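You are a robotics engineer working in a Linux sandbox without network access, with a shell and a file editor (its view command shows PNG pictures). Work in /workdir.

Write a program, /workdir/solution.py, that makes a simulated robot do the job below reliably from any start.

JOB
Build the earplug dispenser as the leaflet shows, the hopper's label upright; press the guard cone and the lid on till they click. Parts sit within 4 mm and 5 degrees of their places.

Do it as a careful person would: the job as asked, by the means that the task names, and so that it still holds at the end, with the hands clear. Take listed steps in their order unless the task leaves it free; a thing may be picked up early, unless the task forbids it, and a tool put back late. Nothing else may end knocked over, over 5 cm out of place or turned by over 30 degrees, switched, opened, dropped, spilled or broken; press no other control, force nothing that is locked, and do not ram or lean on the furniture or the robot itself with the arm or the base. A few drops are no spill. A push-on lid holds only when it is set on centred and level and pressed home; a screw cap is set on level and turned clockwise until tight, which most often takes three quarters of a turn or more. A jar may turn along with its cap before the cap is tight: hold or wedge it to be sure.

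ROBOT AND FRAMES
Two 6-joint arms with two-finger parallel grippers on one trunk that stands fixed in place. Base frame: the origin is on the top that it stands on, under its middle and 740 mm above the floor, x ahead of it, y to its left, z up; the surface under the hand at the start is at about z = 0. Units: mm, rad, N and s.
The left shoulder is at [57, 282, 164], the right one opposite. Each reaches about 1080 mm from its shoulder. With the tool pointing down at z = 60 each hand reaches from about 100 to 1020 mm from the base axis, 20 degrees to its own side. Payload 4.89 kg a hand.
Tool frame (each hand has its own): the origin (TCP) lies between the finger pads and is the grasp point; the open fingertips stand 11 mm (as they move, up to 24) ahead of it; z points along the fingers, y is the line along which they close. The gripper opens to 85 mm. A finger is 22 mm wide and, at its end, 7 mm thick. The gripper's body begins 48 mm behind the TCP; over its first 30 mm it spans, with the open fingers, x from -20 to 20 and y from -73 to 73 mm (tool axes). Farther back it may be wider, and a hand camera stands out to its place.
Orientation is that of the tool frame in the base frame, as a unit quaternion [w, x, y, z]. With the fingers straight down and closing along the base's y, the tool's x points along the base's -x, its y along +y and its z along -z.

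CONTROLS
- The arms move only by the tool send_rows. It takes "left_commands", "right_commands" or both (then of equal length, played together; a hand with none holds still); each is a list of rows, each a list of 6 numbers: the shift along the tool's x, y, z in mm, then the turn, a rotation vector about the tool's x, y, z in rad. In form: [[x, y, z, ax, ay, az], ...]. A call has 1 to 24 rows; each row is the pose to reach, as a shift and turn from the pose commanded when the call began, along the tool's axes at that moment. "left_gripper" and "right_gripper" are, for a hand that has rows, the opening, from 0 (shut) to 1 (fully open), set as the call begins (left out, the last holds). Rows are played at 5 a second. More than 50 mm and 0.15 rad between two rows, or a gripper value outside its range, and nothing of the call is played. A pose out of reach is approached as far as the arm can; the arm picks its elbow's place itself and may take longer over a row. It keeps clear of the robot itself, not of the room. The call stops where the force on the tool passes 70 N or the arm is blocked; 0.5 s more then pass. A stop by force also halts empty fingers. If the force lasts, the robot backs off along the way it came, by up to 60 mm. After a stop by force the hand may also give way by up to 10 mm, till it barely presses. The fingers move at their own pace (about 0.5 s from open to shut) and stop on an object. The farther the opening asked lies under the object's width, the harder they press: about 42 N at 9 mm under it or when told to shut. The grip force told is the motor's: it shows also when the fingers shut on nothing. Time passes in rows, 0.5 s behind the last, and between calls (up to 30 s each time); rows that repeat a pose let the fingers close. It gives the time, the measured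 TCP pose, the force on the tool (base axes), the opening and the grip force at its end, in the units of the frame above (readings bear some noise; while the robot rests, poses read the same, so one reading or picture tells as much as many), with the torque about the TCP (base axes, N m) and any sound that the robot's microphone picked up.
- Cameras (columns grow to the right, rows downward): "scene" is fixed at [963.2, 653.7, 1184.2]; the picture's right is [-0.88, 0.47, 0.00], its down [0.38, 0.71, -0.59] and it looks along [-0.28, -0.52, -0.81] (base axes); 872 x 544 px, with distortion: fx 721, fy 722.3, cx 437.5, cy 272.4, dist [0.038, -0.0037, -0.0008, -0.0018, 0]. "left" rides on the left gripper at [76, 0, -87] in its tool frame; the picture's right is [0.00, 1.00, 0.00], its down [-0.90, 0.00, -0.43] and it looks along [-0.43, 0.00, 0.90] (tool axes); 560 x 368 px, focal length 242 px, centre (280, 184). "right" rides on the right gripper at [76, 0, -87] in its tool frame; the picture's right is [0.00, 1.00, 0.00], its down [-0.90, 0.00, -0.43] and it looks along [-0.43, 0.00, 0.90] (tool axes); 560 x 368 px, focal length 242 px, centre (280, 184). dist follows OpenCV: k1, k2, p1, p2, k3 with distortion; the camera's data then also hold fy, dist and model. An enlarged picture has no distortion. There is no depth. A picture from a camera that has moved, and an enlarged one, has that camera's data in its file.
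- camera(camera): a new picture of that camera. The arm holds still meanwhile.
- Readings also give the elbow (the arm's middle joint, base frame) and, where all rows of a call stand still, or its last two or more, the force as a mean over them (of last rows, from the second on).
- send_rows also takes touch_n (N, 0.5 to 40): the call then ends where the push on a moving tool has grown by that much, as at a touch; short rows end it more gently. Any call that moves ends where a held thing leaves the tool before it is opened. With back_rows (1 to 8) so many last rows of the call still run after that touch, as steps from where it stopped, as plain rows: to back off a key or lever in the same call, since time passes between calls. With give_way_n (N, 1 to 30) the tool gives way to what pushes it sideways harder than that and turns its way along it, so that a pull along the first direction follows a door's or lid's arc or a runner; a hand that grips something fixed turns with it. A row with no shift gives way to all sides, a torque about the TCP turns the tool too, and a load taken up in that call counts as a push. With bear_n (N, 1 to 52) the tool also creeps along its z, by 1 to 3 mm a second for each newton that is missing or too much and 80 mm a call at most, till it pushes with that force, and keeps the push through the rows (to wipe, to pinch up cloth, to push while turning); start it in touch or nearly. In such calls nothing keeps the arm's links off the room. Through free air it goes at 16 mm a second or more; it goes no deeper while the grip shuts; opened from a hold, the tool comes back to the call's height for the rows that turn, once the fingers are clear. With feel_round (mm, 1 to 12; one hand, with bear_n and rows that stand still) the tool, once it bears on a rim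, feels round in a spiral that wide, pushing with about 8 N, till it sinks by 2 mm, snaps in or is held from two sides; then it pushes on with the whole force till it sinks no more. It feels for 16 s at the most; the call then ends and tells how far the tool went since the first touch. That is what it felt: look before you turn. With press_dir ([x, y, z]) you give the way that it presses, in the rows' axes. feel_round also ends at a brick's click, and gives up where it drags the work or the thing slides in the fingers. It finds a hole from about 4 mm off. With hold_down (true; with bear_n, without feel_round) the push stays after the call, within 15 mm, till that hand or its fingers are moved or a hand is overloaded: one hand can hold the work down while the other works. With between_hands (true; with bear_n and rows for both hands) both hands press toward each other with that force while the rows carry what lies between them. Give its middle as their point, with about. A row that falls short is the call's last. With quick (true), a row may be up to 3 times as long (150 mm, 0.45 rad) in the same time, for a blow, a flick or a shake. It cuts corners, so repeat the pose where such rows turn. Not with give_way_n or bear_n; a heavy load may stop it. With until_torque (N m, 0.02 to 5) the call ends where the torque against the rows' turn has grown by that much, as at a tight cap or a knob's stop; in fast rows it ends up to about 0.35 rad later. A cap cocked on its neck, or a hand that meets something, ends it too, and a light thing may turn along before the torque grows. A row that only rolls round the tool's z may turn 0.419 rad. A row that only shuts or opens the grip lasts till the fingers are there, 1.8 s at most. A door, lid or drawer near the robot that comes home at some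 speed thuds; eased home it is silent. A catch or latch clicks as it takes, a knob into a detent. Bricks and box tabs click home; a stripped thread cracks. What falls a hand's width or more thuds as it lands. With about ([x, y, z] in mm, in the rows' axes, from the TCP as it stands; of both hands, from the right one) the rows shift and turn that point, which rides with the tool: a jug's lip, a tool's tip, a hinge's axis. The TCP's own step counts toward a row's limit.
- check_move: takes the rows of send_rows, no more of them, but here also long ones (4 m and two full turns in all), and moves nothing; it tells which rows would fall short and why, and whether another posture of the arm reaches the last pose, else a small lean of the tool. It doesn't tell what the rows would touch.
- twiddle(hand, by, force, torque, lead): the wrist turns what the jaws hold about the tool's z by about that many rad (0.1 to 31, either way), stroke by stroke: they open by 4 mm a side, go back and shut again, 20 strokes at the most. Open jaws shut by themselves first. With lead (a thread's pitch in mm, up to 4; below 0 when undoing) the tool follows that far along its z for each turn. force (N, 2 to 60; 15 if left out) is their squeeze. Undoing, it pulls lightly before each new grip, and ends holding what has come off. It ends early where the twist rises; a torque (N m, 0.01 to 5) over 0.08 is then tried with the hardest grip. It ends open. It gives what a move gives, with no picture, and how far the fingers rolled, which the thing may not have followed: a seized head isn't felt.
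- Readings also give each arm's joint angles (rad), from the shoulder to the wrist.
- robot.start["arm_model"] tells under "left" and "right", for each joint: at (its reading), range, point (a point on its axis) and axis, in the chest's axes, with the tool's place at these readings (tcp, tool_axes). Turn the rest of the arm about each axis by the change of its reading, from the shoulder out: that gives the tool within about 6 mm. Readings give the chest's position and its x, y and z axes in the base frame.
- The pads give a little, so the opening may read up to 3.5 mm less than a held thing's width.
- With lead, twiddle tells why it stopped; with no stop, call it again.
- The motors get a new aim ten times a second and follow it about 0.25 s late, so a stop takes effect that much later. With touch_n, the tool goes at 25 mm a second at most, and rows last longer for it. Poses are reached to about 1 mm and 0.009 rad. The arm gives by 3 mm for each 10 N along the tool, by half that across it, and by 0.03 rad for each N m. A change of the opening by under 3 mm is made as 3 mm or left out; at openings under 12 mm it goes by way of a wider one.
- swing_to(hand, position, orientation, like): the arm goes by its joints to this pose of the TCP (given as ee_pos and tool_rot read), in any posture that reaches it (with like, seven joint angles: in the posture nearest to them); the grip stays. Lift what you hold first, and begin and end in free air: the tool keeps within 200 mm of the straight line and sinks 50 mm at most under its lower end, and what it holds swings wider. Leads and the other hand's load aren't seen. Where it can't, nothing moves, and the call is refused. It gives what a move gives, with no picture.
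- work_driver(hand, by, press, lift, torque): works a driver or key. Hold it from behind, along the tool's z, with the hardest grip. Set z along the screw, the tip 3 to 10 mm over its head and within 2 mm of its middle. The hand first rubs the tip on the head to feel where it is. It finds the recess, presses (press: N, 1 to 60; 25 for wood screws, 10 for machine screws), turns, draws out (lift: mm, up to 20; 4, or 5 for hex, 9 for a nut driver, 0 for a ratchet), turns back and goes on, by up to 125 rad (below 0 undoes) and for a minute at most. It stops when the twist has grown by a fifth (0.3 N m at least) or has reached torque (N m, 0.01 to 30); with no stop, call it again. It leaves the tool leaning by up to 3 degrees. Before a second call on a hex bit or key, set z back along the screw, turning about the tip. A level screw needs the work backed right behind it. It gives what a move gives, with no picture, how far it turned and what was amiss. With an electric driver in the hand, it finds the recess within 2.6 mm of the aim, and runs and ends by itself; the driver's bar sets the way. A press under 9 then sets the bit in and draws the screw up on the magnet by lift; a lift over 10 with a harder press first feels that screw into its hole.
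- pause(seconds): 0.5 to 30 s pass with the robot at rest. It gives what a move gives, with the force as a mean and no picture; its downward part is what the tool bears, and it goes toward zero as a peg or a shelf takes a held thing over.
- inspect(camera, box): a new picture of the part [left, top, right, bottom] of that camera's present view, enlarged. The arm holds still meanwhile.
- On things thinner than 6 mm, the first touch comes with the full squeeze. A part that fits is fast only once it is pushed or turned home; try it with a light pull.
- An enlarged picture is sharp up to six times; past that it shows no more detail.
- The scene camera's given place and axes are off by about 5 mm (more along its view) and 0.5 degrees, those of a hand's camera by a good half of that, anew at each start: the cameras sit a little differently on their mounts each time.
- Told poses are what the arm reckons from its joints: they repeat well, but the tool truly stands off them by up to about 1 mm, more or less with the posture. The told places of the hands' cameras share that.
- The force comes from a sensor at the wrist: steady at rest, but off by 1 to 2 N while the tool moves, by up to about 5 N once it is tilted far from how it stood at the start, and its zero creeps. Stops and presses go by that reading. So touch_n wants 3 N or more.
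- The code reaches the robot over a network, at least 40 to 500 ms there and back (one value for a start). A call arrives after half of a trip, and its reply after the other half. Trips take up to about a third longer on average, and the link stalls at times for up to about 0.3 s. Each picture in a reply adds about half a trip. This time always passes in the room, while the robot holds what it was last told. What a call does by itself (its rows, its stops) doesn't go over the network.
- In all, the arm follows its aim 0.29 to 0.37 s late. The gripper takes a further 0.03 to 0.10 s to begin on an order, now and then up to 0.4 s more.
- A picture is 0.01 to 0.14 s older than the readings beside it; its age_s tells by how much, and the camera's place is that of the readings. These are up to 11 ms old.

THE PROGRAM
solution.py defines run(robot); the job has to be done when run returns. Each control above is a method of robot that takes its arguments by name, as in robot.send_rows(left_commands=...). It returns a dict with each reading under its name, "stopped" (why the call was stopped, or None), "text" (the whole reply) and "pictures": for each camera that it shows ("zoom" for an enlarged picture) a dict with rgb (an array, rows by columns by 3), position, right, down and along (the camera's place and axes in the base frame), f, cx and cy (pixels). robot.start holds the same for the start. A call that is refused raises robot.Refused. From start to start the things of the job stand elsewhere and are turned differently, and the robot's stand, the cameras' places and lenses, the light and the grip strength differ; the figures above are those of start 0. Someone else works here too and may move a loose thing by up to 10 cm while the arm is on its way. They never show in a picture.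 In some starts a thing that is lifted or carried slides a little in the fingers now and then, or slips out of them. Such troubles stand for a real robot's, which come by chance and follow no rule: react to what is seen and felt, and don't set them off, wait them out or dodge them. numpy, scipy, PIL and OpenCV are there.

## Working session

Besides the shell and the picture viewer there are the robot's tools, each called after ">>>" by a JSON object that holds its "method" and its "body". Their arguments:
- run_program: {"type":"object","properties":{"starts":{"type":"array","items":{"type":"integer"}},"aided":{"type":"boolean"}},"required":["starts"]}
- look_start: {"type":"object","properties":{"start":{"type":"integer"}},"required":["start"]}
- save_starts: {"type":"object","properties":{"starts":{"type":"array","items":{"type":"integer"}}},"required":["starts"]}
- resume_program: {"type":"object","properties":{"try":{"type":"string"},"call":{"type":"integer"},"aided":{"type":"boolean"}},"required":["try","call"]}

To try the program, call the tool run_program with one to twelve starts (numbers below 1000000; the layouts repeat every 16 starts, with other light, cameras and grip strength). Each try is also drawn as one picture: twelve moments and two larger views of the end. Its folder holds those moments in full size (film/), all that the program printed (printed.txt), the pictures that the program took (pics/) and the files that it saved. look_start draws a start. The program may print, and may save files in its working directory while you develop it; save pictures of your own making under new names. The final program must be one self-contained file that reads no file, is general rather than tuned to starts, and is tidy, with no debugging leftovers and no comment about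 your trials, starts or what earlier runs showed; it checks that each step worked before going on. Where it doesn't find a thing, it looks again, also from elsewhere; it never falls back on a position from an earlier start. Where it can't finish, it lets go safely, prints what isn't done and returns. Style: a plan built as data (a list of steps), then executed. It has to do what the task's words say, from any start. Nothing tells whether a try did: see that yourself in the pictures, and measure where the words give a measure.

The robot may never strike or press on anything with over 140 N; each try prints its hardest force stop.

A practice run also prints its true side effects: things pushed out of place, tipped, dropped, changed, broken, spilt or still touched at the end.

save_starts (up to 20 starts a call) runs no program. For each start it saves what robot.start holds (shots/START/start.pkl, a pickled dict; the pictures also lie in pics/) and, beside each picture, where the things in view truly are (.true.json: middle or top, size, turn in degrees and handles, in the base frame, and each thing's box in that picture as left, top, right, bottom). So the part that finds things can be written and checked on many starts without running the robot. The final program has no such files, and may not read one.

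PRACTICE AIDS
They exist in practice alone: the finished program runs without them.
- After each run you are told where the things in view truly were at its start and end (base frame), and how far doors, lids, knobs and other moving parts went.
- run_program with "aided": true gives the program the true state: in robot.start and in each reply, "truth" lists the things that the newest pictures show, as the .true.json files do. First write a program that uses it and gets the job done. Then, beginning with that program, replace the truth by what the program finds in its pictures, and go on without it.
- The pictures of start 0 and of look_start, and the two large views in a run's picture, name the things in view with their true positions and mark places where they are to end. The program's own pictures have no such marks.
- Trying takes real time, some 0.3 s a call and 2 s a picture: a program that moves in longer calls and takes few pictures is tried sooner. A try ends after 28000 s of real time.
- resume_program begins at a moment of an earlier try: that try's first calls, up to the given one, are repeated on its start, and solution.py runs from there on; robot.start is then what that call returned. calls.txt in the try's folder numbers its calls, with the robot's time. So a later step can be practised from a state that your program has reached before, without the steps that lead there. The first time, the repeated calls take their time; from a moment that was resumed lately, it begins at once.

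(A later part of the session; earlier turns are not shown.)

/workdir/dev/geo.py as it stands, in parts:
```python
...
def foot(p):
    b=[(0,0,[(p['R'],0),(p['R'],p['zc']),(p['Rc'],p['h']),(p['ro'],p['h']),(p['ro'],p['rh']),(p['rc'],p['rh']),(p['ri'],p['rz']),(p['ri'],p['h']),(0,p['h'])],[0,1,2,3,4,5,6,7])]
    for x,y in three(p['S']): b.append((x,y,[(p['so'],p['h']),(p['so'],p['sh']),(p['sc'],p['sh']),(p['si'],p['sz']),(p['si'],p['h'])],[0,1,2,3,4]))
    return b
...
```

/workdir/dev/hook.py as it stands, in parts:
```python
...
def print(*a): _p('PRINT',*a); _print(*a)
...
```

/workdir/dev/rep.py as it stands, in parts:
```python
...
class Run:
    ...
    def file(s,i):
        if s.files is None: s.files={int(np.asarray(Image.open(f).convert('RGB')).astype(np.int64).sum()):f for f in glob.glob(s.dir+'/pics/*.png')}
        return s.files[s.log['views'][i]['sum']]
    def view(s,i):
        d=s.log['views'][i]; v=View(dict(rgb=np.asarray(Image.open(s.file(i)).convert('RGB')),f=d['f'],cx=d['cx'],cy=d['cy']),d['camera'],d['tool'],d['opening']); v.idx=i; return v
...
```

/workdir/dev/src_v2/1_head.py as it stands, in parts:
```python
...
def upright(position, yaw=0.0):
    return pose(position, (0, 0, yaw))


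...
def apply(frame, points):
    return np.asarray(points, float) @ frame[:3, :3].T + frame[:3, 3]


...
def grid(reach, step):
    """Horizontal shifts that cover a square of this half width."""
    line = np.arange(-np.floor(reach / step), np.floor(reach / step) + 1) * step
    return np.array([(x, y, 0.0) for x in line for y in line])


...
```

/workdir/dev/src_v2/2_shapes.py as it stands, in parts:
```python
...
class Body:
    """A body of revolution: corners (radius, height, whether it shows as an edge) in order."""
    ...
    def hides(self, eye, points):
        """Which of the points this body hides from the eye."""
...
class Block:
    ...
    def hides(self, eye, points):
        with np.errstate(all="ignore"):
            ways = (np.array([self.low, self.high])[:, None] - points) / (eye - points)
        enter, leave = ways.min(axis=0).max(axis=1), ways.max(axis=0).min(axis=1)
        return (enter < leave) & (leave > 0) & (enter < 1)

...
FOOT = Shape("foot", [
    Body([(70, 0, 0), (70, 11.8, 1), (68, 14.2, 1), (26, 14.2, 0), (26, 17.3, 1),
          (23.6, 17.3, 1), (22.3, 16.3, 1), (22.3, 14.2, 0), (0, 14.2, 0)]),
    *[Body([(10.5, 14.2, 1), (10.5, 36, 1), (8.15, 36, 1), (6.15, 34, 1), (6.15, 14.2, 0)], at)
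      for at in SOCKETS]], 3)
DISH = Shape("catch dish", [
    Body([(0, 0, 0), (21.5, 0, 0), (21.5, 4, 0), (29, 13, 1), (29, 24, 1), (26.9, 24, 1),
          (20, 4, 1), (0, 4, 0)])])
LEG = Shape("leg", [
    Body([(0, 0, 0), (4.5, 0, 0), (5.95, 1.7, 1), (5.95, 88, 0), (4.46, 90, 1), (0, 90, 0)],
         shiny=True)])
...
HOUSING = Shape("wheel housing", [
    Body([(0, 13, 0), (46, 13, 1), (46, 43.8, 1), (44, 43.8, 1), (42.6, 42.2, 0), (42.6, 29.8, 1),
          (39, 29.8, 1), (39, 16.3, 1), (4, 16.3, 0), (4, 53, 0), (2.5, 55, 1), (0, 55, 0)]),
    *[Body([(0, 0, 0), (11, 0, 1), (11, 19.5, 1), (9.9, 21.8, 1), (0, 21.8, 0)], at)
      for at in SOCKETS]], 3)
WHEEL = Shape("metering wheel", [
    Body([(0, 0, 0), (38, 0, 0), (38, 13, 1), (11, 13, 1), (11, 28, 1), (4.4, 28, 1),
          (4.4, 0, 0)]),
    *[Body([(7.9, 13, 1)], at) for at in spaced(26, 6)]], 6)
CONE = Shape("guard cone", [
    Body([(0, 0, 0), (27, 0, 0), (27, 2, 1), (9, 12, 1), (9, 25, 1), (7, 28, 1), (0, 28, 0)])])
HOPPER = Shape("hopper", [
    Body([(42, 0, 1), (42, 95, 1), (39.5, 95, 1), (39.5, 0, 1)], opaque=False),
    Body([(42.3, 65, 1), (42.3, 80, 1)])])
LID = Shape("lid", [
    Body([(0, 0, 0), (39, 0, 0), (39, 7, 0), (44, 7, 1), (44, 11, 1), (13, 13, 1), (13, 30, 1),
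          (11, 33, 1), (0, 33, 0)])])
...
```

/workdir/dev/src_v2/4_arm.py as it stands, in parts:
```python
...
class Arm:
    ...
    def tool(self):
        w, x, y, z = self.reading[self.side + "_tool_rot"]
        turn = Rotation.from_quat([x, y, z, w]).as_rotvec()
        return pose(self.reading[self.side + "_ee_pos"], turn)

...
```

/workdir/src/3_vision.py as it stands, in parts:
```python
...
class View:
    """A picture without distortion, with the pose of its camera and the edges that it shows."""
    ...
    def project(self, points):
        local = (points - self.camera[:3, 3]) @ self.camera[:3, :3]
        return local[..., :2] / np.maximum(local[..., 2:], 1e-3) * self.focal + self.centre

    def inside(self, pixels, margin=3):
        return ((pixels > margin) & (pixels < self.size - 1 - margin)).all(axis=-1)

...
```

>>> {"method": "run_program", "body": {"starts": [16,19,20,21,23,24,25,26], "aided": true}}

```text
start 16: the program ran to its end; ended at 240 s after 103 calls; force stops 0; side effects: none; picture: runs/024_start16/film.png
truly, at the start (base frame, mm): dispenser foot middle [502.0, -23.0, 18.0], turned -25.0 degrees; dispenser leg middle [567.0, -385.0, 49.0], turned 95.0 degrees; dispenser leg middle [562.0, -325.0, 49.0], turned 95.0 degrees; dispenser leg middle [556.0, -266.0, 49.0], turned 95.0 degrees; catch dish middle [470.0, -257.0, 16.0], turned 95.0 degrees; wheel housing middle [409.0, -365.0, 32.0], turned 95.0 degrees; metering wheel middle [545.0, 206.0, 18.0], turned 87.0 degrees; clear hopper middle [441.0, 334.0, 52.0], turned -44.0 degrees; guard cone middle [551.0, 315.0, 18.0], turned 87.0 degrees; hopper lid middle [426.0, 211.0, 21.0], turned 87.0 degrees; leg tray middle [476.0, -318.0,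 12.0], turned 95.0 degrees; hopper tray middle [478.0, 264.0, 6.0], turned 87.0 degrees; leaflet middle [189.0, -82.0, 133.0], turned 87.0 degrees
truly, at the end (base frame, mm): dispenser foot middle [502.0, -23.0, 18.0], turned -25.0 degrees; dispenser leg middle [550.0, -213.0, 49.0], turned 113.0 degrees; dispenser leg middle [394.0, -129.0, 6.0], turned 146.0 degrees; dispenser leg middle [437.0, 15.0, 18.0], turned 45.0 degrees; catch dish middle [503.0, -23.0, 26.0], turned 90.0 degrees; wheel housing middle [409.0, -365.0, 32.0], turned 95.0 degrees; metering wheel middle [545.0, 206.0, 18.0], turned 87.0 degrees; clear hopper middle [441.0, 334.0, 52.0], turned -44.0 degrees; guard cone middle [551.0, 315.0, 18.0], turned 87.0 degrees; hopper lid middle [426.0, 211.0, 21.0], turned 87.0 degrees; leg tray middle [476.0, -318.0, 12.0], turned 95.0 degrees; hopper tray middle [478.0, 264.0, 6.0], turned 87.0 degrees; leaflet middle [205.0, -90.0, 133.0], turned 92.0 degrees
Not put in: leg, leg, leg, wheel housing, metering wheel, guard cone, hopper, lid.

start 19: the program ran to its end; ended at 203 s after 94 calls; force stops 0; side effects: none; picture: runs/024_start19/film.png
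truly, at the start (base frame, mm): dispenser foot middle [534.0, -94.0, 18.0], turned -120.0 degrees; dispenser leg middle [613.0, -438.0, 49.0], turned 93.0 degrees; dispenser leg middle [609.0, -378.0, 49.0], turned 93.0 degrees; dispenser leg middle [606.0, -318.0, 49.0], turned 93.0 degrees; catch dish middle [521.0, -305.0, 16.0], turned 93.0 degrees; wheel housing middle [456.0, -411.0, 32.0], turned 93.0 degrees; metering wheel middle [576.0, 110.0, 18.0], turned 69.0 degrees; clear hopper middle [489.0, 259.0, 52.0], turned 69.0 degrees; guard cone middle [592.0, 209.0, 18.0], turned -106.0 degrees; hopper lid middle [464.0, 153.0, 21.0], turned 69.0 degrees; leaflet middle [195.0, -71.0, 133.0], turned 80.0 degrees; leg tray middle [524.0, -367.0, 12.0], turned 93.0 degrees; hopper tray middle [531.0, 187.0, 6.0], turned 69.0 degrees
truly, at the end (base frame, mm): dispenser foot middle [534.0, -94.0, 18.0], turned -120.0 degrees; dispenser leg middle [612.0, -438.0, 49.0], turned 89.0 degrees; dispenser leg middle [604.0, -346.0, 49.0], turned 86.0 degrees; dispenser leg middle [606.0, -318.0, 49.0], turned 88.0 degrees; catch dish middle [534.0, -94.0, 26.0], turned 113.0 degrees; wheel housing middle [456.0, -411.0, 32.0], turned 93.0 degrees; metering wheel middle [576.0, 110.0, 18.0], turned 69.0 degrees; clear hopper middle [489.0, 259.0, 52.0], turned 69.0 degrees; guard cone middle [592.0, 209.0, 18.0], turned -106.0 degrees; hopper lid middle [464.0, 153.0, 21.0], turned 69.0 degrees; leg tray middle [524.0, -367.0, 12.0], turned 93.0 degrees; hopper tray middle [531.0, 187.0, 6.0], turned 69.0 degrees; leaflet middle [235.0, -89.0, 133.0], turned 91.0 degrees
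Not put in: leg, leg, leg, wheel housing, metering wheel, guard cone, hopper, lid.

start 20: the program ran to its end; ended at 215 s after 95 calls; force stops 0; side effects: none; picture: runs/024_start20/film.png
truly, at the start (base frame, mm): dispenser foot middle [604.0, 29.0, 18.0], turned -144.0 degrees; dispenser leg middle [634.0, -335.0, 49.0], turned 106.0 degrees; dispenser leg middle [617.0, -277.0, 49.0], turned 106.0 degrees; dispenser leg middle [600.0, -220.0, 49.0], turned 106.0 degrees; catch dish middle [514.0, -227.0, 16.0], turned 106.0 degrees; wheel housing middle [475.0, -345.0, 32.0], turned 106.0 degrees; metering wheel middle [572.0, 222.0, 18.0], turned 80.0 degrees; clear hopper middle [474.0, 371.0, 52.0], turned 53.0 degrees; guard cone middle [591.0, 330.0, 18.0], turned 80.0 degrees; hopper lid middle [454.0, 242.0, 21.0], turned 80.0 degrees; hopper tray middle [513.0, 289.0, 6.0], turned 80.0 degrees; leg tray middle [531.0, -287.0, 12.0], turned 106.0 degrees; leaflet middle [206.0, 94.0, 133.0], turned 95.0 degrees
truly, at the end (base frame, mm): dispenser foot middle [604.0, 29.0, 18.0], turned -144.0 degrees; dispenser leg middle [634.0, -336.0, 49.0], turned 93.0 degrees; dispenser leg middle [547.0, -136.0, 6.0], turned -91.0 degrees; dispenser leg middle [548.0, 23.0, 59.0], turned 97.0 degrees; catch dish middle [604.0, 28.0, 26.0], turned 91.0 degrees; wheel housing middle [475.0, -345.0, 32.0], turned 106.0 degrees; metering wheel middle [572.0, 222.0, 18.0], turned 80.0 degrees; clear hopper middle [474.0, 371.0, 52.0], turned 53.0 degrees; guard cone middle [591.0, 330.0, 18.0], turned 80.0 degrees; hopper lid middle [454.0, 242.0, 21.0], turned 80.0 degrees; hopper tray middle [513.0, 289.0, 6.0], turned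 80.0 degrees; leg tray middle [531.0, -287.0, 12.0], turned 106.0 degrees; leaflet middle [206.0, 94.0, 133.0], turned 95.0 degrees
Not put in: leg, leg, leg, wheel housing, metering wheel, guard cone, hopper, lid.

start 21: the program ran to its end; ended at 227 s after 102 calls; force stops 0; side effects: disp leg on the floor; picture: runs/024_start21/film.png
truly, at the start (base frame, mm): dispenser foot middle [505.0, -35.0, 18.0], turned -3.0 degrees; dispenser leg middle [604.0, -367.0, 49.0], turned 84.0 degrees; dispenser leg middle [610.0, -307.0, 49.0], turned 84.0 degrees; dispenser leg middle [616.0, -247.0, 49.0], turned 84.0 degrees; catch dish middle [533.0, -222.0, 16.0], turned 84.0 degrees; wheel housing middle [453.0, -317.0, 32.0], turned 84.0 degrees; metering wheel middle [575.0, 170.0, 18.0], turned 72.0 degrees; clear hopper middle [500.0, 331.0, 52.0], turned 158.0 degrees; guard cone middle [590.0, 282.0, 18.0], turned -102.0 degrees; hopper lid middle [461.0, 207.0, 21.0], turned 72.0 degrees; hopper tray middle [526.0, 244.0, 6.0], turned 72.0 degrees; leg tray middle [527.0, -284.0, 12.0], turned 84.0 degrees; leaflet middle [219.0, 49.0, 133.0], turned 91.0 degrees
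truly, at the end (base frame, mm): dispenser foot middle [505.0, -35.0, 18.0], turned -3.0 degrees; dispenser leg middle [1735.0, -571.0, -734.0], turned 73.0 degrees; dispenser leg middle [542.0, -196.0, 49.0], turned 56.0 degrees; dispenser leg middle [616.0, -247.0, 49.0], turned 77.0 degrees; catch dish middle [505.0, -36.0, 26.0], turned 111.0 degrees; wheel housing middle [453.0, -317.0, 32.0], turned 84.0 degrees; metering wheel middle [575.0, 170.0, 18.0], turned 72.0 degrees; clear hopper middle [500.0, 331.0, 52.0], turned 158.0 degrees; guard cone middle [590.0, 282.0, 18.0], turned -102.0 degrees; hopper lid middle [461.0, 207.0, 21.0], turned 72.0 degrees; leg tray middle [527.0, -284.0, 12.0], turned 84.0 degrees; hopper tray middle [526.0, 244.0, 6.0], turned 72.0 degrees; leaflet middle [219.0, 49.0, 133.0], turned 91.0 degrees
Not put in: leg, leg, leg, wheel housing, metering wheel, guard cone, hopper, lid.

start 23: the program ran to its end; ended at 247 s after 101 calls; force stops 0; side effects: none; picture: runs/024_start23/film.png
truly, at the start (base frame, mm): dispenser foot middle [523.0, -30.0, 18.0], turned 12.0 degrees; dispenser leg middle [594.0, -377.0, 49.0], turned 79.0 degrees; dispenser leg middle [605.0, -318.0, 49.0], turned 79.0 degrees; dispenser leg middle [617.0, -259.0, 49.0], turned 79.0 degrees; catch dish middle [536.0, -226.0, 16.0], turned 79.0 degrees; wheel housing middle [448.0, -313.0, 32.0], turned 79.0 degrees; metering wheel middle [588.0, 175.0, 18.0], turned 79.0 degrees; clear hopper middle [475.0, 305.0, 52.0], turned 79.0 degrees; guard cone middle [580.0, 284.0, 18.0], turned -14.0 degrees; hopper lid middle [470.0, 196.0, 21.0], turned 79.0 degrees; leg tray middle [525.0, -287.0, 12.0], turned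 79.0 degrees; hopper tray middle [529.0, 242.0, 6.0], turned 79.0 degrees
truly, at the end (base frame, mm): dispenser foot middle [523.0, -30.0, 18.0], turned 12.0 degrees; dispenser leg middle [573.0, -231.0, 10.0], turned -11.0 degrees; dispenser leg middle [543.0, -191.0, 49.0], turned 41.0 degrees; dispenser leg middle [511.0, 25.0, 59.0], turned 0.0 degrees; catch dish middle [523.0, -29.0, 26.0], turned 60.0 degrees; wheel housing middle [448.0, -313.0, 32.0], turned 79.0 degrees; metering wheel middle [588.0, 175.0, 18.0], turned 79.0 degrees; clear hopper middle [475.0, 305.0, 52.0], turned 79.0 degrees; guard cone middle [580.0, 284.0, 18.0], turned -14.0 degrees; hopper lid middle [470.0, 196.0, 21.0], turned 79.0 degrees; leg tray middle [525.0, -287.0, 12.0], turned 79.0 degrees; hopper tray middle [529.0, 242.0, 6.0], turned 79.0 degrees; leaflet middle [230.0, -108.0, 133.0], turned 85.0 degrees
Not put in: leg, leg, leg, wheel housing, metering wheel, guard cone, hopper, lid.

start 24: the program ran to its end; ended at 263 s after 101 calls; force stops 0; side effects: none; picture: runs/024_start24/film.png
truly, at the start (base frame, mm): dispenser foot middle [545.0, 8.0, 18.0], turned 162.0 degrees; dispenser leg middle [596.0, -345.0, 49.0], turned 76.0 degrees; dispenser leg middle [611.0, -286.0, 49.0], turned 76.0 degrees; dispenser leg middle [625.0, -228.0, 49.0], turned 76.0 degrees; catch dish middle [547.0, -191.0, 16.0], turned 76.0 degrees; wheel housing middle [454.0, -273.0, 32.0], turned 76.0 degrees; metering wheel middle [615.0, 186.0, 18.0], turned 84.0 degrees; clear hopper middle [492.0, 306.0, 52.0], turned 84.0 degrees; guard cone middle [598.0, 299.0, 18.0], turned -95.0 degrees; hopper lid middle [496.0, 197.0, 21.0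], turned 84.0 degrees; leg tray middle [532.0, -251.0, 12.0], turned 76.0 degrees; hopper tray middle [551.0, 248.0, 6.0], turned 84.0 degrees; leaflet middle [214.0, 47.0, 133.0], turned 97.0 degrees
truly, at the end (base frame, mm): dispenser foot middle [545.0, 8.0, 18.0], turned 162.0 degrees; dispenser leg middle [638.0, -282.0, 14.0], turned 45.0 degrees; dispenser leg middle [528.0, -45.0, 59.0], turned 76.0 degrees; dispenser leg middle [508.0, 49.0, 59.0], turned 34.0 degrees; catch dish middle [546.0, 8.0, 26.0], turned 88.0 degrees; wheel housing middle [454.0, -273.0, 32.0], turned 76.0 degrees; metering wheel middle [615.0, 186.0, 18.0], turned 84.0 degrees; clear hopper middle [492.0, 306.0, 52.0], turned 84.0 degrees; guard cone middle [598.0, 299.0, 18.0], turned -95.0 degrees; hopper lid middle [496.0, 197.0, 21.0], turned 84.0 degrees; leg tray middle [532.0, -251.0, 12.0], turned 76.0 degrees; hopper tray middle [551.0, 248.0, 6.0], turned 84.0 degrees; leaflet middle [214.0, 47.0, 133.0], turned 97.0 degrees
Not put in: leg, leg, leg, wheel housing, metering wheel, guard cone, hopper, lid.

start 25: the program ran to its end; ended at 262 s after 98 calls; force stops 0; side effects: none; picture: runs/024_start25/film.png
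truly, at the start (base frame, mm): dispenser foot middle [608.0, -22.0, 18.0], turned -166.0 degrees; dispenser leg middle [634.0, -381.0, 49.0], turned 94.0 degrees; dispenser leg middle [630.0, -321.0, 49.0], turned 94.0 degrees; dispenser leg middle [626.0, -262.0, 49.0], turned 94.0 degrees; catch dish middle [540.0, -251.0, 16.0], turned 94.0 degrees; wheel housing middle [477.0, -357.0, 32.0], turned 94.0 degrees; metering wheel middle [584.0, 175.0, 18.0], turned 83.0 degrees; clear hopper middle [462.0, 298.0, 52.0], turned 83.0 degrees; guard cone middle [568.0, 302.0, 18.0], turned 119.0 degrees; hopper lid middle [464.0, 189.0, 21.0], turned 83.0 degrees; hopper tray middle [521.0, 238.0, 6.0], turned 83.0 degrees; leg tray middle [545.0, -312.0, 12.0], turned 94.0 degrees; leaflet middle [215.0, -15.0, 133.0], turned 98.0 degrees
truly, at the end (base frame, mm): dispenser foot middle [608.0, -22.0, 18.0], turned -166.0 degrees; dispenser leg middle [624.0, -145.0, 45.0], turned 68.0 degrees; dispenser leg middle [630.0, -321.0, 49.0], turned 76.0 degrees; dispenser leg middle [626.0, -261.0, 49.0], turned 88.0 degrees; catch dish middle [608.0, -22.0, 26.0], turned 67.0 degrees; wheel housing middle [477.0, -357.0, 32.0], turned 94.0 degrees; metering wheel middle [584.0, 175.0, 18.0], turned 83.0 degrees; clear hopper middle [462.0, 298.0, 52.0], turned 83.0 degrees; guard cone middle [568.0, 302.0, 18.0], turned 119.0 degrees; hopper lid middle [464.0, 189.0, 21.0], turned 83.0 degrees; leg tray middle [545.0, -312.0, 12.0], turned 94.0 degrees; hopper tray middle [521.0, 238.0, 6.0], turned 83.0 degrees; leaflet middle [215.0, -15.0, 133.0], turned 98.0 degrees
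Not put in: leg, leg, leg, wheel housing, metering wheel, guard cone, hopper, lid.

start 26: the program ran to its end; ended at 268 s after 103 calls; force stops 0; side effects: none; picture: runs/024_start26/film.png
truly, at the start (base frame, mm): dispenser foot middle [595.0, -38.0, 18.0], turned 177.0 degrees; dispenser leg middle [605.0, -375.0, 49.0], turned 94.0 degrees; dispenser leg middle [602.0, -315.0, 49.0], turned 94.0 degrees; dispenser leg middle [598.0, -255.0, 49.0], turned 94.0 degrees; catch dish middle [512.0, -243.0, 16.0], turned 94.0 degrees; wheel housing middle [448.0, -349.0, 32.0], turned 94.0 degrees; metering wheel middle [597.0, 158.0, 18.0], turned 79.0 degrees; clear hopper middle [516.0, 306.0, 52.0], turned -141.0 degrees; guard cone middle [618.0, 266.0, 18.0], turned 79.0 degrees; hopper lid middle [479.0, 180.0, 21.0], turned 79.0 degrees; leg tray middle [516.0, -305.0, 12.0], turned 94.0 degrees; hopper tray middle [539.0, 225.0, 6.0], turned 79.0 degrees; leaflet middle [224.0, -101.0, 133.0], turned 83.0 degrees
truly, at the end (base frame, mm): dispenser foot middle [595.0, -38.0, 18.0], turned 177.0 degrees; dispenser leg middle [547.0, -232.0, 10.0], turned 104.0 degrees; dispenser leg middle [379.0, -148.0, 6.0], turned 14.0 degrees; dispenser leg middle [635.0, -252.0, 14.0], turned 91.0 degrees; catch dish middle [595.0, -39.0, 26.0], turned 110.0 degrees; wheel housing middle [448.0, -349.0, 32.0], turned 94.0 degrees; metering wheel middle [597.0, 158.0, 18.0], turned 79.0 degrees; clear hopper middle [516.0, 306.0, 52.0], turned -141.0 degrees; guard cone middle [618.0, 266.0, 18.0], turned 79.0 degrees; hopper lid middle [479.0, 180.0, 21.0], turned 79.0 degrees; leg tray middle [516.0, -305.0, 12.0], turned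 94.0 degrees; hopper tray middle [539.0, 225.0, 6.0], turned 79.0 degrees; leaflet middle [230.0, -104.0, 133.0], turned 85.0 degrees
Not put in: leg, leg, leg, wheel housing, metering wheel, guard cone, hopper, lid.
```

```bash
cd /workdir && cat > dev/ly.py <<'P'
import sys; ARG=sys.argv[1:]; sys.argv=['x']; __name__='m'
exec(open('dev/rep.py').read())
def wide(rs):
    for d in sorted(sum([glob.glob('runs/%s_start*'%r) for r in rs],[])):
        n=d.split('/')[1]; R=Run(n[:3]+':'+n.split('start')[1])
        for i,v in enumerate(R.log['views']):
            if v['f']<300 and v['tool'][2,3]>200: yield n,i,R
def bars(view, level=8.0, step=2.0, reach=230):
    points = grid(reach, step) + (*view.tool[:2, 3], level)
    side = int(np.sqrt(len(points)))
    pixels = view.project(points).reshape(side, side, 2).astype(np.float32)
    top = cv2.remap(view.rgb, pixels, None, cv2.INTER_LINEAR, borderMode=cv2.BORDER_REPLICATE)
    ground = cv2.medianBlur(top.astype(np.uint8), 19) + 8.0
    contrast = norm(top + 8 - ground, axis=2) / norm(ground, axis=2)
    marked = contrast ** 2 / (contrast ** 2 + 0.15 ** 2)
    eye=view.camera[:3,3]; back=inv(view.tool); hidden=~view.inside(pixels).ravel()
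    for b in view.gripper[0]: hidden|=b.hides(apply(back,eye),apply(back,points))
    hidden=hidden.reshape(side,side)
    x, y = grid(62, step)[:, :2].T.reshape(2, *[int(62/step)*2+1]*2)
    best=np.full((side,side),-1.); ang=np.zeros((side,side))
    def mean(im,zone): return cv2.filter2D(im, -1, zone / zone.sum())
    for yaw in np.arange(0, np.pi, np.pi / 60):
        along, across = x * np.cos(yaw) + y * np.sin(yaw), y * np.cos(yaw) - x * np.sin(yaw)
        inner = np.min([mean(marked*~hidden,(abs(along - m) < 15) & (abs(across) < 5.5)) for m in (-29, 0, 29)], axis=0)
        beside = np.max([mean(marked,(abs(along) < 45) & (abs(across - m) < 3)) for m in (-12, 12)], axis=0)
        beyond = np.mean([mean(marked,(abs(along - m) < 6) & (abs(across) < 5.5)) for m in (-55, 55)], axis=0)
        score = inner - (beside+beyond)/2
        ang[score>best]=yaw; best=np.maximum(best,score)
    out=[]; best=best.ravel(); ok=(points[:,0]<720)&(points[:,0]>340); best=np.where(ok,best,-1)
    for _ in range(4):
        k=best.argmax(); out.append((best[k],points[k],ang.ravel()[k])); best=np.where(norm(points-points[k],axis=1)>30,best,-1)
    return out,top,marked
if ARG and ARG[0]=='all':
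  import time; ims=[]
  for n,i,R in wide(ARG[1:]):
    v=R.view(i); T=[t for t in R.log['views'][i]['truth'] if t['name'].endswith(' leg') and t['tilt']>45 and t['centre'][2]>0]
    t0=time.time(); out,top,marked=bars(v); s=''
    for sc,p,a in out:
        near=[t for t in T if norm(np.array(t['centre'][:2])-p[:2])<25]
        if near: s+=' [%.2f OK d%s z%d t%d]'%(sc,(p[:2]-near[0]['centre'][:2]).round().astype(int).tolist(),near[0]['centre'][2],near[0]['tilt']); T.remove(near[0])
        elif sc>.2: s+=' (%.2f at %s)'%(sc,p[:2].round().astype(int).tolist())
    T=[t for t in T if norm(np.array(t['centre'][:2])-v.tool[:2,3],np.inf)<200]
    if s or T: print(n,i,v.tool[:3,3].round().astype(int).tolist(),s,'MISSED' if T else '',[(t['centre'],t['tilt']) for t in T] or '')
  print(time.time()-t0)
P
python3 dev/ly.py all 021 024
```

```text
021_start46 0 [490, 300, 300]  (0.38 at [574, 166]) (0.37 at [580, 198]) (0.33 at [422, 126]) (0.33 at [534, 124])  
021_start46 1 [490, -300, 299]  (0.44 at [548, -70]) (0.38 at [484, -104]) (0.33 at [540, -362]) (0.31 at [694, -456])  
021_start46 2 [491, 0, 300]  (0.47 at [477, -176]) (0.39 at [697, -156]) (0.37 at [573, 180]) (0.33 at [477, 226])  
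021_start46 16 [539, 5, 240]  [0.68 OK d[2, -3] z6 t90] (0.50 at [477, -181]) (0.46 at [521, -79]) (0.40 at [643, -181])  
021_start46 20 [457, -48, 240]  [0.59 OK d[-2, 0] z6 t90] (0.48 at [485, -44]) (0.44 at [547, -64]) (0.42 at [545, -22])  
021_start46 24 [543, -90, 240]  [0.60 OK d[-4, 0] z6 t90] (0.49 at [609, 114]) (0.48 at [519, -10]) (0.37 at [531, -320])  
021_start46 25 [490, 0, 300]  [0.61 OK d[-1, -2] z6 t90] (0.49 at [544, -70]) (0.48 at [560, -100]) (0.45 at [476, -180])  
021_start46 26 [490, -290, 300]  (0.47 at [554, -74]) (0.37 at [490, -106]) (0.35 at [540, -368]) (0.33 at [554, -330])  
021_start47 0 [490, 300, 300]  (0.36 at [600, 254]) (0.33 at [620, 278]) (0.30 at [654, 204]) (0.29 at [488, 232])  
021_start47 1 [490, -300, 300]  (0.46 at [508, -346]) (0.44 at [630, -70]) (0.43 at [604, -206]) (0.39 at [620, -272])  
021_start47 2 [490, 0, 300]  (0.38 at [396, -180]) (0.36 at [710, 16]) (0.35 at [556, -140]) (0.34 at [582, -230])  
021_start47 18 [582, 23, 239]  (0.37 at [670, -3]) (0.37 at [482, -161]) (0.36 at [644, -43]) (0.36 at [580, -135])  
021_start47 22 [629, -62, 241]  (0.47 at [597, -290]) (0.40 at [657, 20]) (0.34 at [595, 8]) (0.34 at [717, -44])  
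021_start47 26 [679, 20, 240]  (0.39 at [623, -42]) (0.38 at [649, 194]) (0.37 at [579, -138]) (0.36 at [615, 238])  
021_start47 27 [490, 1, 300]  (0.39 at [676, 3]) (0.37 at [398, -181]) (0.37 at [564, -139]) (0.34 at [434, -173])  
021_start47 28 [489, -290, 301]  (0.40 at [509, -344]) (0.36 at [483, -380]) (0.27 at [389, -192]) (0.27 at [663, -322])  
021_start48 0 [490, 300, 300]  (0.39 at [558, 226]) (0.39 at [530, 212]) (0.33 at [576, 142]) (0.32 at [442, 174])  
021_start48 1 [490, -300, 300]  (0.42 at [720, -426]) (0.42 at [502, -86]) (0.41 at [586, -328]) (0.40 at [580, -260])  
021_start48 2 [490, 0, 299]  (0.47 at [558, -188]) (0.44 at [578, 224]) (0.40 at [554, 190]) (0.39 at [520, 216])  
021_start48 16 [540, -103, 241]  (0.54 at [506, 13]) (0.41 at [514, -51]) (0.28 at [542, -75]) (0.26 at [438, -325])  
021_start48 20 [446, -28, 240]  (0.46 at [572, -116]) (0.44 at [378, -204]) (0.41 at [378, 148]) (0.41 at [534, 0])  
021_start48 24 [534, -68, 240]  (0.49 at [454, 0]) (0.48 at [558, 138]) (0.44 at [528, 0]) (0.41 at [438, 144])  
021_start48 25 [490, -1, 300]  (0.48 at [524, -59]) (0.45 at [576, 221]) (0.44 at [556, -187]) (0.42 at [554, 189])  
021_start48 26 [491, -289, 299]  (0.41 at [719, -419]) (0.39 at [503, -89]) (0.38 at [535, -77]) (0.36 at [375, -351])  
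021_start49 0 [490, 300, 300]  (0.40 at [604, 150]) (0.37 at [630, 168]) (0.36 at [652, 126]) (0.36 at [498, 98])  
021_start49 1 [490, -300, 300]  (0.48 at [642, -362]) (0.46 at [632, -430]) (0.42 at [456, -460]) (0.35 at [702, -152])  
021_start49 2 [489, 0, 300]  (0.48 at [719, -84]) (0.46 at [647, 134]) (0.43 at [643, 164]) (0.35 at [597, 142])  
021_start49 16 [591, -46, 239]  (0.43 at [623, 184]) (0.42 at [649, 162]) (0.42 at [583, -266]) (0.42 at [523, -252])  
021_start49 20 [608, -208, 241]  (0.54 at [606, -8]) (0.53 at [612, 22]) (0.50 at [666, -66]) (0.41 at [622, -50])  
021_start49 24 [624, -338, 240]  [0.54 OK d[2, 2] z16 t82] (0.39 at [624, -324]) (0.38 at [626, -182]) (0.36 at [608, -148])  
021_start49 25 [490, 0, 300]  (0.45 at [694, -110]) (0.38 at [664, -78]) (0.38 at [630, 126]) (0.37 at [656, -118])  
021_start49 26 [490, -290, 299]  (0.47 at [636, -198]) (0.47 at [614, -60]) (0.42 at [624, -124]) (0.38 at [460, -458]) MISSED [([630.0, -286.0, 16.0], 82)]
021_start50 0 [491, 300, 300]  (0.40 at [571, 194]) (0.40 at [601, 208]) (0.38 at [651, 160]) (0.37 at [593, 126])  
021_start50 1 [490, -300, 300]  (0.45 at [610, -262]) (0.43 at [622, -330]) (0.41 at [634, -400]) (0.41 at [458, -418])  
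021_start50 2 [490, 0, 300]  (0.48 at [404, -212]) (0.43 at [596, 230]) (0.43 at [568, 204]) (0.40 at [584, -188])  
021_start50 16 [614, -2, 240]  (0.46 at [568, -32]) (0.45 at [602, -16]) (0.45 at [572, -190]) (0.42 at [560, 204])  
021_start50 20 [550, -109, 240]  (0.48 at [602, 35]) (0.39 at [618, 1]) (0.38 at [644, 21]) [0.38 OK d[-3, 0] z6 t90]  
021_start50 24 [590, -326, 240]  [0.67 OK d[-1, -3] z6 t90] (0.39 at [648, -374]) (0.33 at [582, -194]) (0.32 at [642, -322])  
021_start50 25 [490, 0, 299]  [0.73 OK d[-1, -1] z6 t90] (0.50 at [650, -4]) (0.49 at [614, -14]) (0.48 at [602, 26])  
021_start50 26 [490, -290, 300]  [0.58 OK d[-5, 0] z6 t90] (0.40 at [456, -418]) (0.38 at [610, -332]) (0.36 at [418, -402])  
021_start51 0 [490, 300, 300]  (0.42 at [560, 120]) (0.42 at [592, 124]) (0.39 at [602, 94]) (0.38 at [644, 98])  
021_start51 1 [490, -300, 300]  (0.46 at [632, -322]) (0.45 at [636, -392]) (0.37 at [458, -464]) (0.37 at [512, -156])  
021_start51 2 [490, 0, 300]  (0.39 at [574, 90]) (0.35 at [554, 118]) (0.32 at [592, 124]) (0.31 at [592, 220])  
021_start51 7 [516, -306, 234]  (0.51 at [636, -322]) (0.41 at [640, -392]) (0.41 at [474, -456]) (0.40 at [516, -156])  
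021_start51 25 [602, -345, 240]  (0.47 at [534, -159]) (0.34 at [662, -429]) (0.33 at [660, -377]) (0.33 at [606, -245])  
021_start51 29 [485, -123, 240]  (0.47 at [429, -249]) (0.43 at [575, -101]) (0.43 at [507, -105]) (0.42 at [443, 91])  
021_start51 33 [583, -121, 240]  (0.44 at [523, -65]) (0.43 at [573, 39]) (0.42 at [603, -351]) (0.39 at [577, 95])  
021_start51 34 [490, -1, 300]  (0.54 at [606, -141]) (0.51 at [564, -123]) (0.44 at [528, -65]) (0.39 at [578, 91])  
021_start51 35 [490, -290, 300]  (0.45 at [568, -60]) (0.43 at [498, -100]) (0.41 at [464, -464]) (0.41 at [594, -110])  
024_start16 0 [490, 300, 300]  (0.37 at [522, 214]) (0.34 at [552, 226]) (0.33 at [558, 146]) (0.31 at [534, 186])  
024_start16 1 [490, -299, 300]  (0.41 at [578, -267]) (0.40 at [492, -91]) (0.39 at [422, -415]) (0.37 at [586, -335])  
024_start16 2 [491, -1, 299]  (0.44 at [553, -193]) (0.38 at [377, -209]) (0.37 at [535, 189]) (0.36 at [479, -201])  
024_start16 16 [551, -213, 240]  (0.51 at [479, 17]) (0.44 at [533, 17]) (0.39 at [519, -47]) (0.35 at [483, -85])  
024_start16 20 [447, -28, 240]  (0.44 at [377, -204]) (0.42 at [537, -48]) (0.41 at [381, 146]) (0.39 at [407, -202]) MISSED [([437.0, 15.0, 18.0], 106)]
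024_start16 24 [544, -166, 240]  (0.54 at [530, 10]) (0.37 at [470, -8]) (0.35 at [514, -50]) [0.35 OK d[1, -3] z18 t106] MISSED [([394.0, -129.0, 6.0], 90)]
024_start16 25 [490, -1, 300]  [0.48 OK d[1, 0] z18 t106] [0.44 OK d[0, 0] z6 t90] (0.42 at [578, 229]) (0.42 at [516, -57])  
024_start16 26 [490, -290, 300]  [0.69 OK d[2, -5] z6 t90] (0.37 at [486, -86]) (0.33 at [372, -354]) (0.32 at [422, -412])  
024_start19 0 [490, 300, 300]  (0.40 at [592, 124]) (0.37 at [522, 314]) (0.35 at [562, 114]) (0.35 at [546, 224])  
024_start19 1 [490, -300, 300]  (0.49 at [634, -326]) (0.43 at [638, -396]) (0.38 at [486, -458]) (0.37 at [512, -156])  
024_start19 2 [490, 0, 300]  (0.41 at [578, 90]) (0.34 at [556, 118]) (0.31 at [594, 220]) (0.30 at [630, 66])  
024_start19 16 [607, -318, 240]  (0.44 at [551, -108]) (0.41 at [539, -158]) (0.40 at [585, -98]) (0.40 at [623, -458])  
024_start19 20 [612, -438, 240]  (0.43 at [608, -246]) (0.41 at [620, -298]) (0.33 at [522, -250]) (0.31 at [560, -248])  
024_start19 24 [605, -346, 240]  (0.45 at [535, -158]) (0.36 at [661, -426]) (0.35 at [661, -394]) (0.33 at [609, -244])  
024_start19 25 [490, 0, 300]  (0.53 at [564, -124]) (0.45 at [530, -66]) (0.38 at [578, 90]) (0.36 at [572, 132])  
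024_start19 26 [490, -289, 300]  (0.46 at [570, -59]) (0.45 at [630, -337]) (0.42 at [552, -111]) (0.42 at [518, -63])  
024_start20 0 [490, 300, 300]  (0.39 at [576, 86]) (0.38 at [554, 228]) (0.35 at [584, 236]) (0.32 at [634, 192])  
024_start20 1 [490, -300, 300]  (0.48 at [646, -274]) (0.46 at [624, -210]) (0.38 at [504, -386]) (0.35 at [642, -178])  
024_start20 2 [490, 0, 300]  (0.45 at [550, 230]) (0.42 at [410, -190]) (0.39 at [578, -142]) (0.37 at [574, 206])  
024_start20 16 [626, -17, 240]  (0.48 at [610, 63]) [0.41 OK d[4, -3] z6 t90] (0.40 at [582, 153]) (0.36 at [574, 201])  
024_start20 20 [549, 23, 240]  (0.41 at [641, 3]) (0.41 at [445, -183]) (0.39 at [559, 209]) (0.36 at [579, 153]) MISSED [([547.0, -136.0, 6.0], 90)]
024_start20 24 [634, -335, 240]  [0.64 OK d[1, -3] z6 t90] (0.29 at [590, -143]) (0.28 at [644, -185]) (0.26 at [502, -315])  
024_start20 25 [489, 0, 300]  (0.44 at [641, 4]) [0.44 OK d[14, -2] z6 t90] (0.44 at [635, 60]) (0.42 at [551, 230])  
024_start20 26 [491, -290, 301]  [0.59 OK d[0, -4] z6 t90] (0.41 at [523, -316]) (0.38 at [505, -388]) (0.35 at [667, -346])  
024_start21 0 [490, 299, 300]  (0.37 at [562, 175]) (0.36 at [592, 185]) (0.32 at [632, 123]) (0.30 at [582, 101])  
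024_start21 1 [490, -300, 300]  (0.51 at [638, -308]) (0.48 at [644, -240]) (0.48 at [630, -376]) (0.41 at [500, -98])  
024_start21 2 [490, 0, 300]  (0.44 at [446, -150]) (0.39 at [576, 152]) (0.37 at [558, 180]) (0.34 at [612, -168])  
024_start21 16 [616, -247, 240]  (0.42 at [526, -19]) (0.40 at [520, -49]) (0.37 at [522, -97]) (0.32 at [614, -389])  
024_start21 20 [542, -197, 241]  (0.43 at [520, 9]) (0.43 at [522, -55]) (0.42 at [640, -255]) (0.37 at [502, -303])  
024_start21 24 [552, -67, 240]  (0.44 at [498, -5]) (0.41 at [572, 99]) (0.40 at [522, -61]) (0.38 at [574, 149])  
024_start21 25 [490, 0, 300]  (0.43 at [544, -50]) (0.43 at [448, -152]) (0.39 at [574, 150]) (0.38 at [518, -160])  
024_start21 26 [490, -289, 300]  (0.52 at [642, -241]) (0.38 at [482, -95]) (0.36 at [506, -311]) (0.34 at [464, -365])  
024_start23 0 [490, 300, 300]  (0.38 at [572, 160]) (0.38 at [576, 192]) (0.37 at [608, 190]) (0.34 at [652, 146])  
024_start23 1 [490, -300, 300]  (0.47 at [640, -256]) (0.43 at [632, -322]) (0.40 at [508, -92]) (0.36 at [620, -394])  
024_start23 2 [490, 0, 301]  (0.38 at [592, 158]) (0.37 at [450, -150]) (0.35 at [604, -182]) (0.34 at [566, 178])  
024_start23 16 [511, 25, 240]  (0.49 at [453, -147]) (0.44 at [627, -181]) (0.42 at [573, -171]) (0.40 at [559, -53])  
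024_start23 20 [543, -192, 240]  (0.50 at [509, 16]) (0.37 at [545, -44]) (0.37 at [559, -16]) (0.35 at [507, -50])  
024_start23 24 [582, -179, 239]  (0.61 at [508, 17]) [0.50 OK d[1, 4] z10 t90] (0.42 at [548, -43]) (0.34 at [512, -53])  
024_start23 25 [490, 0, 300]  (0.43 at [452, -146]) (0.41 at [528, 4]) (0.38 at [486, -154]) (0.36 at [562, -30])  
024_start23 26 [490, -291, 300]  [0.47 OK d[1, 4] z10 t90] (0.36 at [578, -195]) (0.36 at [514, -93]) (0.35 at [456, -363])  
024_start24 0 [490, 300, 300]  (0.47 at [542, 70]) (0.36 at [604, 166]) (0.34 at [628, 204]) (0.32 at [584, 292])  
024_start24 1 [490, -300, 300]  (0.51 at [636, -282]) (0.50 at [656, -216]) (0.43 at [620, -348]) (0.36 at [474, -230])  
024_start24 2 [490, 0, 300]  (0.50 at [554, -228]) (0.48 at [478, -230]) (0.36 at [604, 174]) (0.32 at [542, 128])  
024_start24 16 [508, 49, 240]  (0.48 at [480, -111]) (0.40 at [588, 3]) (0.38 at [552, -129]) (0.38 at [608, 171])  
024_start24 20 [528, -44, 240]  (0.49 at [550, -24]) (0.48 at [578, 28]) (0.39 at [446, 134]) (0.38 at [584, 122])  
024_start24 24 [598, -246, 240]  (0.53 at [528, -16]) [0.49 OK d[2, 0] z14 t85] (0.39 at [532, -52]) (0.35 at [564, -54])  
024_start24 25 [490, 0, 300]  (0.43 at [484, -230]) (0.41 at [534, -50]) (0.37 at [588, 4]) (0.36 at [602, 176])  
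024_start24 26 [490, -290, 300]  [0.41 OK d[4, 0] z14 t85] (0.38 at [474, -234]) (0.33 at [620, -258]) (0.33 at [544, -60])  
024_start25 0 [490, 300, 300]  (0.39 at [564, 178]) (0.35 at [592, 194]) (0.33 at [604, 110]) (0.33 at [552, 116])  
024_start25 1 [490, -300, 300]  (0.46 at [662, -256]) (0.41 at [532, -340]) (0.36 at [526, -378]) (0.36 at [666, -324])  
024_start25 2 [490, 0, 301]  (0.44 at [446, -196]) (0.39 at [594, 160]) (0.39 at [618, -186]) (0.37 at [566, 178])  
024_start25 16 [630, -321, 240]  (0.40 at [608, -91]) (0.34 at [626, -189]) (0.33 at [686, -377]) (0.29 at [562, -193])  
024_start25 20 [626, -262, 240]  (0.42 at [618, -54]) (0.38 at [616, -84]) (0.36 at [578, -80]) (0.30 at [716, -326])  
024_start25 24 [624, -144, 240]  (0.54 at [644, 2]) (0.44 at [672, -214]) (0.40 at [608, -48]) (0.36 at [640, -284])  
024_start25 25 [489, 0, 300]  (0.50 at [649, -6]) (0.46 at [449, -196]) (0.42 at [639, -50]) (0.40 at [565, 178])  
024_start25 26 [490, -290, 300]  (0.47 at [658, -260]) (0.42 at [664, -328]) (0.37 at [576, -80]) (0.37 at [532, -336])  
024_start26 0 [490, 300, 300]  (0.39 at [586, 138]) (0.36 at [588, 294]) (0.35 at [592, 172]) (0.33 at [628, 152])  
024_start26 1 [490, -300, 300]  (0.47 at [626, -248]) (0.45 at [636, -386]) (0.42 at [632, -316]) (0.39 at [464, -396])  
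024_start26 2 [490, 0, 299]  (0.44 at [422, -188]) (0.42 at [580, 162]) (0.40 at [598, -176]) (0.40 at [608, 144])  
024_start26 16 [551, -21, 240]  (0.49 at [599, -175]) (0.47 at [627, -15]) (0.40 at [589, -99]) (0.40 at [597, 141]) MISSED [([379.0, -148.0, 6.0], 90)]
024_start26 20 [599, -220, 240]  (0.43 at [581, -12]) (0.43 at [627, -2]) (0.38 at [603, -72]) (0.34 at [647, -232])  
024_start26 24 [604, -225, 240]  [0.60 OK d[1, -1] z10 t90] (0.52 at [578, -13]) (0.45 at [634, -15]) [0.43 OK d[3, -3] z14 t84]  
024_start26 25 [490, 0, 299]  (0.54 at [634, -16]) [0.50 OK d[1, 0] z6 t90] (0.42 at [614, -76]) (0.41 at [596, -176])  
024_start26 26 [490, -289, 300]  [0.65 OK d[-1, -1] z10 t90] [0.50 OK d[1, -5] z6 t90] [0.50 OK d[5, 1] z14 t84] (0.42 at [464, -397])  
1.1936283111572266
```

```bash
cd /workdir && cat > dev/ly2.py <<'P'
import sys; A2=sys.argv[1:]; sys.argv=['x']
exec(open('dev/ly.py').read())
NAMES={'foot':FOOT,'dish':DISH,'leg':LEG,'housing':HOUSING,'wheel':WHEEL,'cone':CONE,'hopper':HOPPER,'lid':LID}
def known(truth):
    out=[]
    for t in truth:
        s=NAMES.get(t['name'].split()[-1])
        if s and t['tilt']<30:
            y=np.radians(t['yaw']); c=np.array(t['centre'])-[0,0,s.height/2]
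            if s is HOUSING: c[:2]-=10.5*np.array([-np.sin(y),np.cos(y)])
            out.append((s,upright(c,y)))
    return out
def data():
    if os.path.exists('dev/ly.pkl'): return pickle.load(open('dev/ly.pkl','rb'))
    D=[]
    for n,i,R in wide(['021','024']):
        if i<3 and n[-1] not in '0369': continue
        d=R.log['views'][i]; tr={}
        for w in R.log['views'][:i+1]:
            for t in w['truth']:
                if not t['name'].endswith(' leg'): tr[t['name']]=t
        legs=[t for t in d['truth'] if t['name'].endswith(' leg')]
        D.append((n,i,dict(rgb=np.asarray(Image.open(R.file(i)).convert('RGB')),f=d['f'],cx=d['cx'],cy=d['cy']),d,list(tr.values())+legs))
    pickle.dump(D,open('dev/ly.pkl','wb')); return D
def prep(item,step=2.0,reach=200):
    n,i,pic,d,truth=item; view=View(pic,d['camera'],d['tool'],d['opening'])
    points = grid(reach, step) + (*view.tool[:2, 3], 8); side = int(np.sqrt(len(points)))
    pixels = view.project(points).reshape(side, side, 2).astype(np.float32)
    top = cv2.remap(view.rgb, pixels, None, cv2.INTER_LINEAR, borderMode=cv2.BORDER_REPLICATE)
    eye=view.camera[:3,3]; hidden=~view.inside(pixels).ravel(); foot=hidden*False
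    for bodies,fr in [view.gripper]+[(s.bodies,p) for s,p in known(truth)]:
        e,q=apply(inv(fr),eye),apply(inv(fr),points)
        for b in bodies:
            if b is FOOT.bodies[0]: foot|=b.hides(e,q)
            elif b is HOPPER.bodies[0]: hidden|=Body(b.outline).hides(e,q)
            else: hidden|=b.hides(e,q)
    T=[t for t in truth if t['name'].endswith(' leg') and t['tilt']>45 and t['centre'][2]>0 and norm(np.array(t['centre'][:2])-view.tool[:2,3],np.inf)<170]
    return dict(n=n,i=i,points=points,top=top,hidden=hidden.reshape(side,side),foot=foot.reshape(side,side),T=T)
if __name__=='m' and A2==['prep']:
    from multiprocessing import Pool
    __name__='__main__'
    pickle.dump([prep(x) for x in data()],open('dev/lyp.pkl','wb'))
P
python3 dev/ly2.py prep; nproc; cat > dev/ly3.py <<'P'
import pickle,numpy as np,cv2,sys
from numpy.linalg import norm
from multiprocessing import Pool
from PIL import Image
cv2.setNumThreads(1)
D=pickle.load(open('dev/lyp.pkl','rb'))
def score(d,c0=.15,dil=5,ring='max',med=19,chroma=0,segs=3,foot=0):
    top=d['top']; hidden=cv2.dilate((d['hidden']|(d['foot']&bool(foot))).astype('u1'),np.ones((dil,dil)))>0
    ground=cv2.medianBlur(top.astype('u1'),med)+8.0
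    contrast=norm(top+8-ground,axis=2)/norm(ground,axis=2)
    marked=(contrast**2/(contrast**2+c0**2)*~hidden).astype('f4')
    x,y=np.meshgrid(*[np.arange(-62,63,2.)]*2,indexing='ij')
    best=np.full(marked.shape,-1.); ang=best*0
    mean=lambda zone: cv2.filter2D(marked,-1,(zone/zone.sum()).astype('f4'))
    for yaw in np.arange(0,np.pi,np.pi/45):
        al,ac=x*np.cos(yaw)+y*np.sin(yaw),y*np.cos(yaw)-x*np.sin(yaw)
        h=44/segs
        inn=[mean((abs(al-m)<h)&(abs(ac)<5.5)) for m in np.linspace(h-44,44-h,segs)]
        inner=np.min(inn,0)
        beside=[mean((abs(al)<45)&(abs(ac-m)<3)) for m in (-12,12)]
        beyond=[mean((abs(al-m)<6)&(abs(ac)<5.5)) for m in (-55,55)]
        s={'max':lambda:inner-np.max(beside+beyond,0),'mix':lambda:inner-np.mean(beside,0)/2-np.max(beyond,0)/2,'sum':lambda:inner-np.mean(beside,0)-np.mean(beyond,0),'sum2':lambda:(inner+np.mean(inn,0))/2-np.mean(beside,0)-np.mean(beyond,0)}[ring]()
        ang[s>best]=yaw; best=np.maximum(best,s)
    P=d['points']; best=np.where((P[:,0]<700)&(P[:,0]>340),best.ravel(),-1); tr=[]
    for t in d['T']:
        dist=norm(P[:,:2]-t['centre'][:2],axis=1); tr.append(best[dist<12].max()); best=np.where(dist>35,best,-1)
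    return tr,best.max(),P[best.argmax()],marked
def job(a): return score(D[a[0]],**a[1])[:3]
def ev(**k):
    with Pool(8) as p: R=p.map(job,[(i,k) for i in range(len(D))])
    tr=np.array([t for r in R for t in r[0]]); mg=np.array([t-r[1] for r in R for t in r[0]]); f=np.array([r[1] for r in R])
    print(k,'true',np.percentile(tr,[0,10,25,50]).round(2),'false',np.percentile(f,[50,90,100]).round(2),'first %d/%d'%((mg>0).sum(),len(mg)))
    return R
if __name__=='__main__':
    for k in eval(sys.argv[1]): R=ev(**k)
    if len(sys.argv)>2:
        bad=sorted([(t-r[1],i) for i,r in enumerate(R) for t in r[0]])[:6]; ims=[]
        for m,i in bad:
            d=D[i]; mk=score(d,**k)[3]; a=(255*(d['top']/255)**.6).astype('u1').copy(); b=np.dstack([mk*255]*3).astype('u1').copy(); o=d['points'][0]
            for p,c in [(R[i][2],(255,0,0))]+[(t['centre'],(0,255,0)) for t in d['T']]: cv2.circle(b,(int((p[1]-o[1])/2),int((p[0]-o[0])/2)),3,c,-1)
            ims.append(np.vstack([a,b])); print(d['n'],d['i'],np.round(R[i][0],2),round(R[i][1],2))
        im=np.hstack(ims); Image.fromarray(cv2.resize(im,None,fx=1.25,fy=1.25)).save('view/a.png')
P
time python3 dev/ly3.py "[dict(ring=r,c0=c) for r in ('max','mix','sum','sum2') for c in (.15,.25)]"
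```

```text
2
{'ring': 'max', 'c0': 0.15} true [-0.    0.31  0.35  0.46] false [0.3  0.37 0.52] first 25/27
{'ring': 'max', 'c0': 0.25} true [-0.    0.26  0.28  0.35] false [0.23 0.29 0.43] first 26/27
{'ring': 'mix', 'c0': 0.15} true [0.   0.4  0.43 0.49] false [0.36 0.45 0.57] first 26/27
{'ring': 'mix', 'c0': 0.25} true [-0.    0.3   0.34  0.38] false [0.27 0.35 0.47] first 26/27
{'ring': 'sum', 'c0': 0.15} true [0.   0.26 0.32 0.41] false [0.31 0.4  0.45] first 19/27
{'ring': 'sum', 'c0': 0.25} true [0.   0.24 0.26 0.34] false [0.24 0.3  0.4 ] first 23/27
{'ring': 'sum2', 'c0': 0.15} true [0.07 0.28 0.36 0.45] false [0.33 0.41 0.47] first 21/27
{'ring': 'sum2', 'c0': 0.25} true [0.07 0.25 0.31 0.37] false [0.25 0.33 0.42] first 23/27
real	5m26.079s
user	10m38.309s
sys	0m6.984s
```

```bash
cd /workdir && sed -i 's/Pool(8)/Pool(2)/' dev/ly3.py && time python3 dev/ly3.py "[dict(ring='max',c0=.35),dict(ring='max',c0=.25,med=25),dict(ring='max',c0=.25,segs=5),dict(ring='max',c0=.25)]" show
```

```text
{'ring': 'max', 'c0': 0.35} true [-0.    0.2   0.23  0.26] false [0.17 0.23 0.33] first 26/27
{'ring': 'max', 'c0': 0.25, 'med': 25} true [-0.    0.26  0.31  0.34] false [0.24 0.31 0.41] first 24/27
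{'ring': 'max', 'c0': 0.25, 'segs': 5} true [-0.    0.21  0.25  0.32] false [0.19 0.23 0.4 ] first 25/27
{'ring': 'max', 'c0': 0.25} true [-0.    0.26  0.28  0.35] false [0.23 0.29 0.43] first 26/27
024_start16 24 [-0.] 0.2
024_start26 24 [0.44 0.26] 0.25
024_start20 20 [0.23] 0.21
024_start26 25 [0.27] 0.24
024_start24 26 [0.26] 0.22
024_start20 25 [0.3] 0.24
real	2m50.720s
user	5m22.577s
sys	0m2.848s
```

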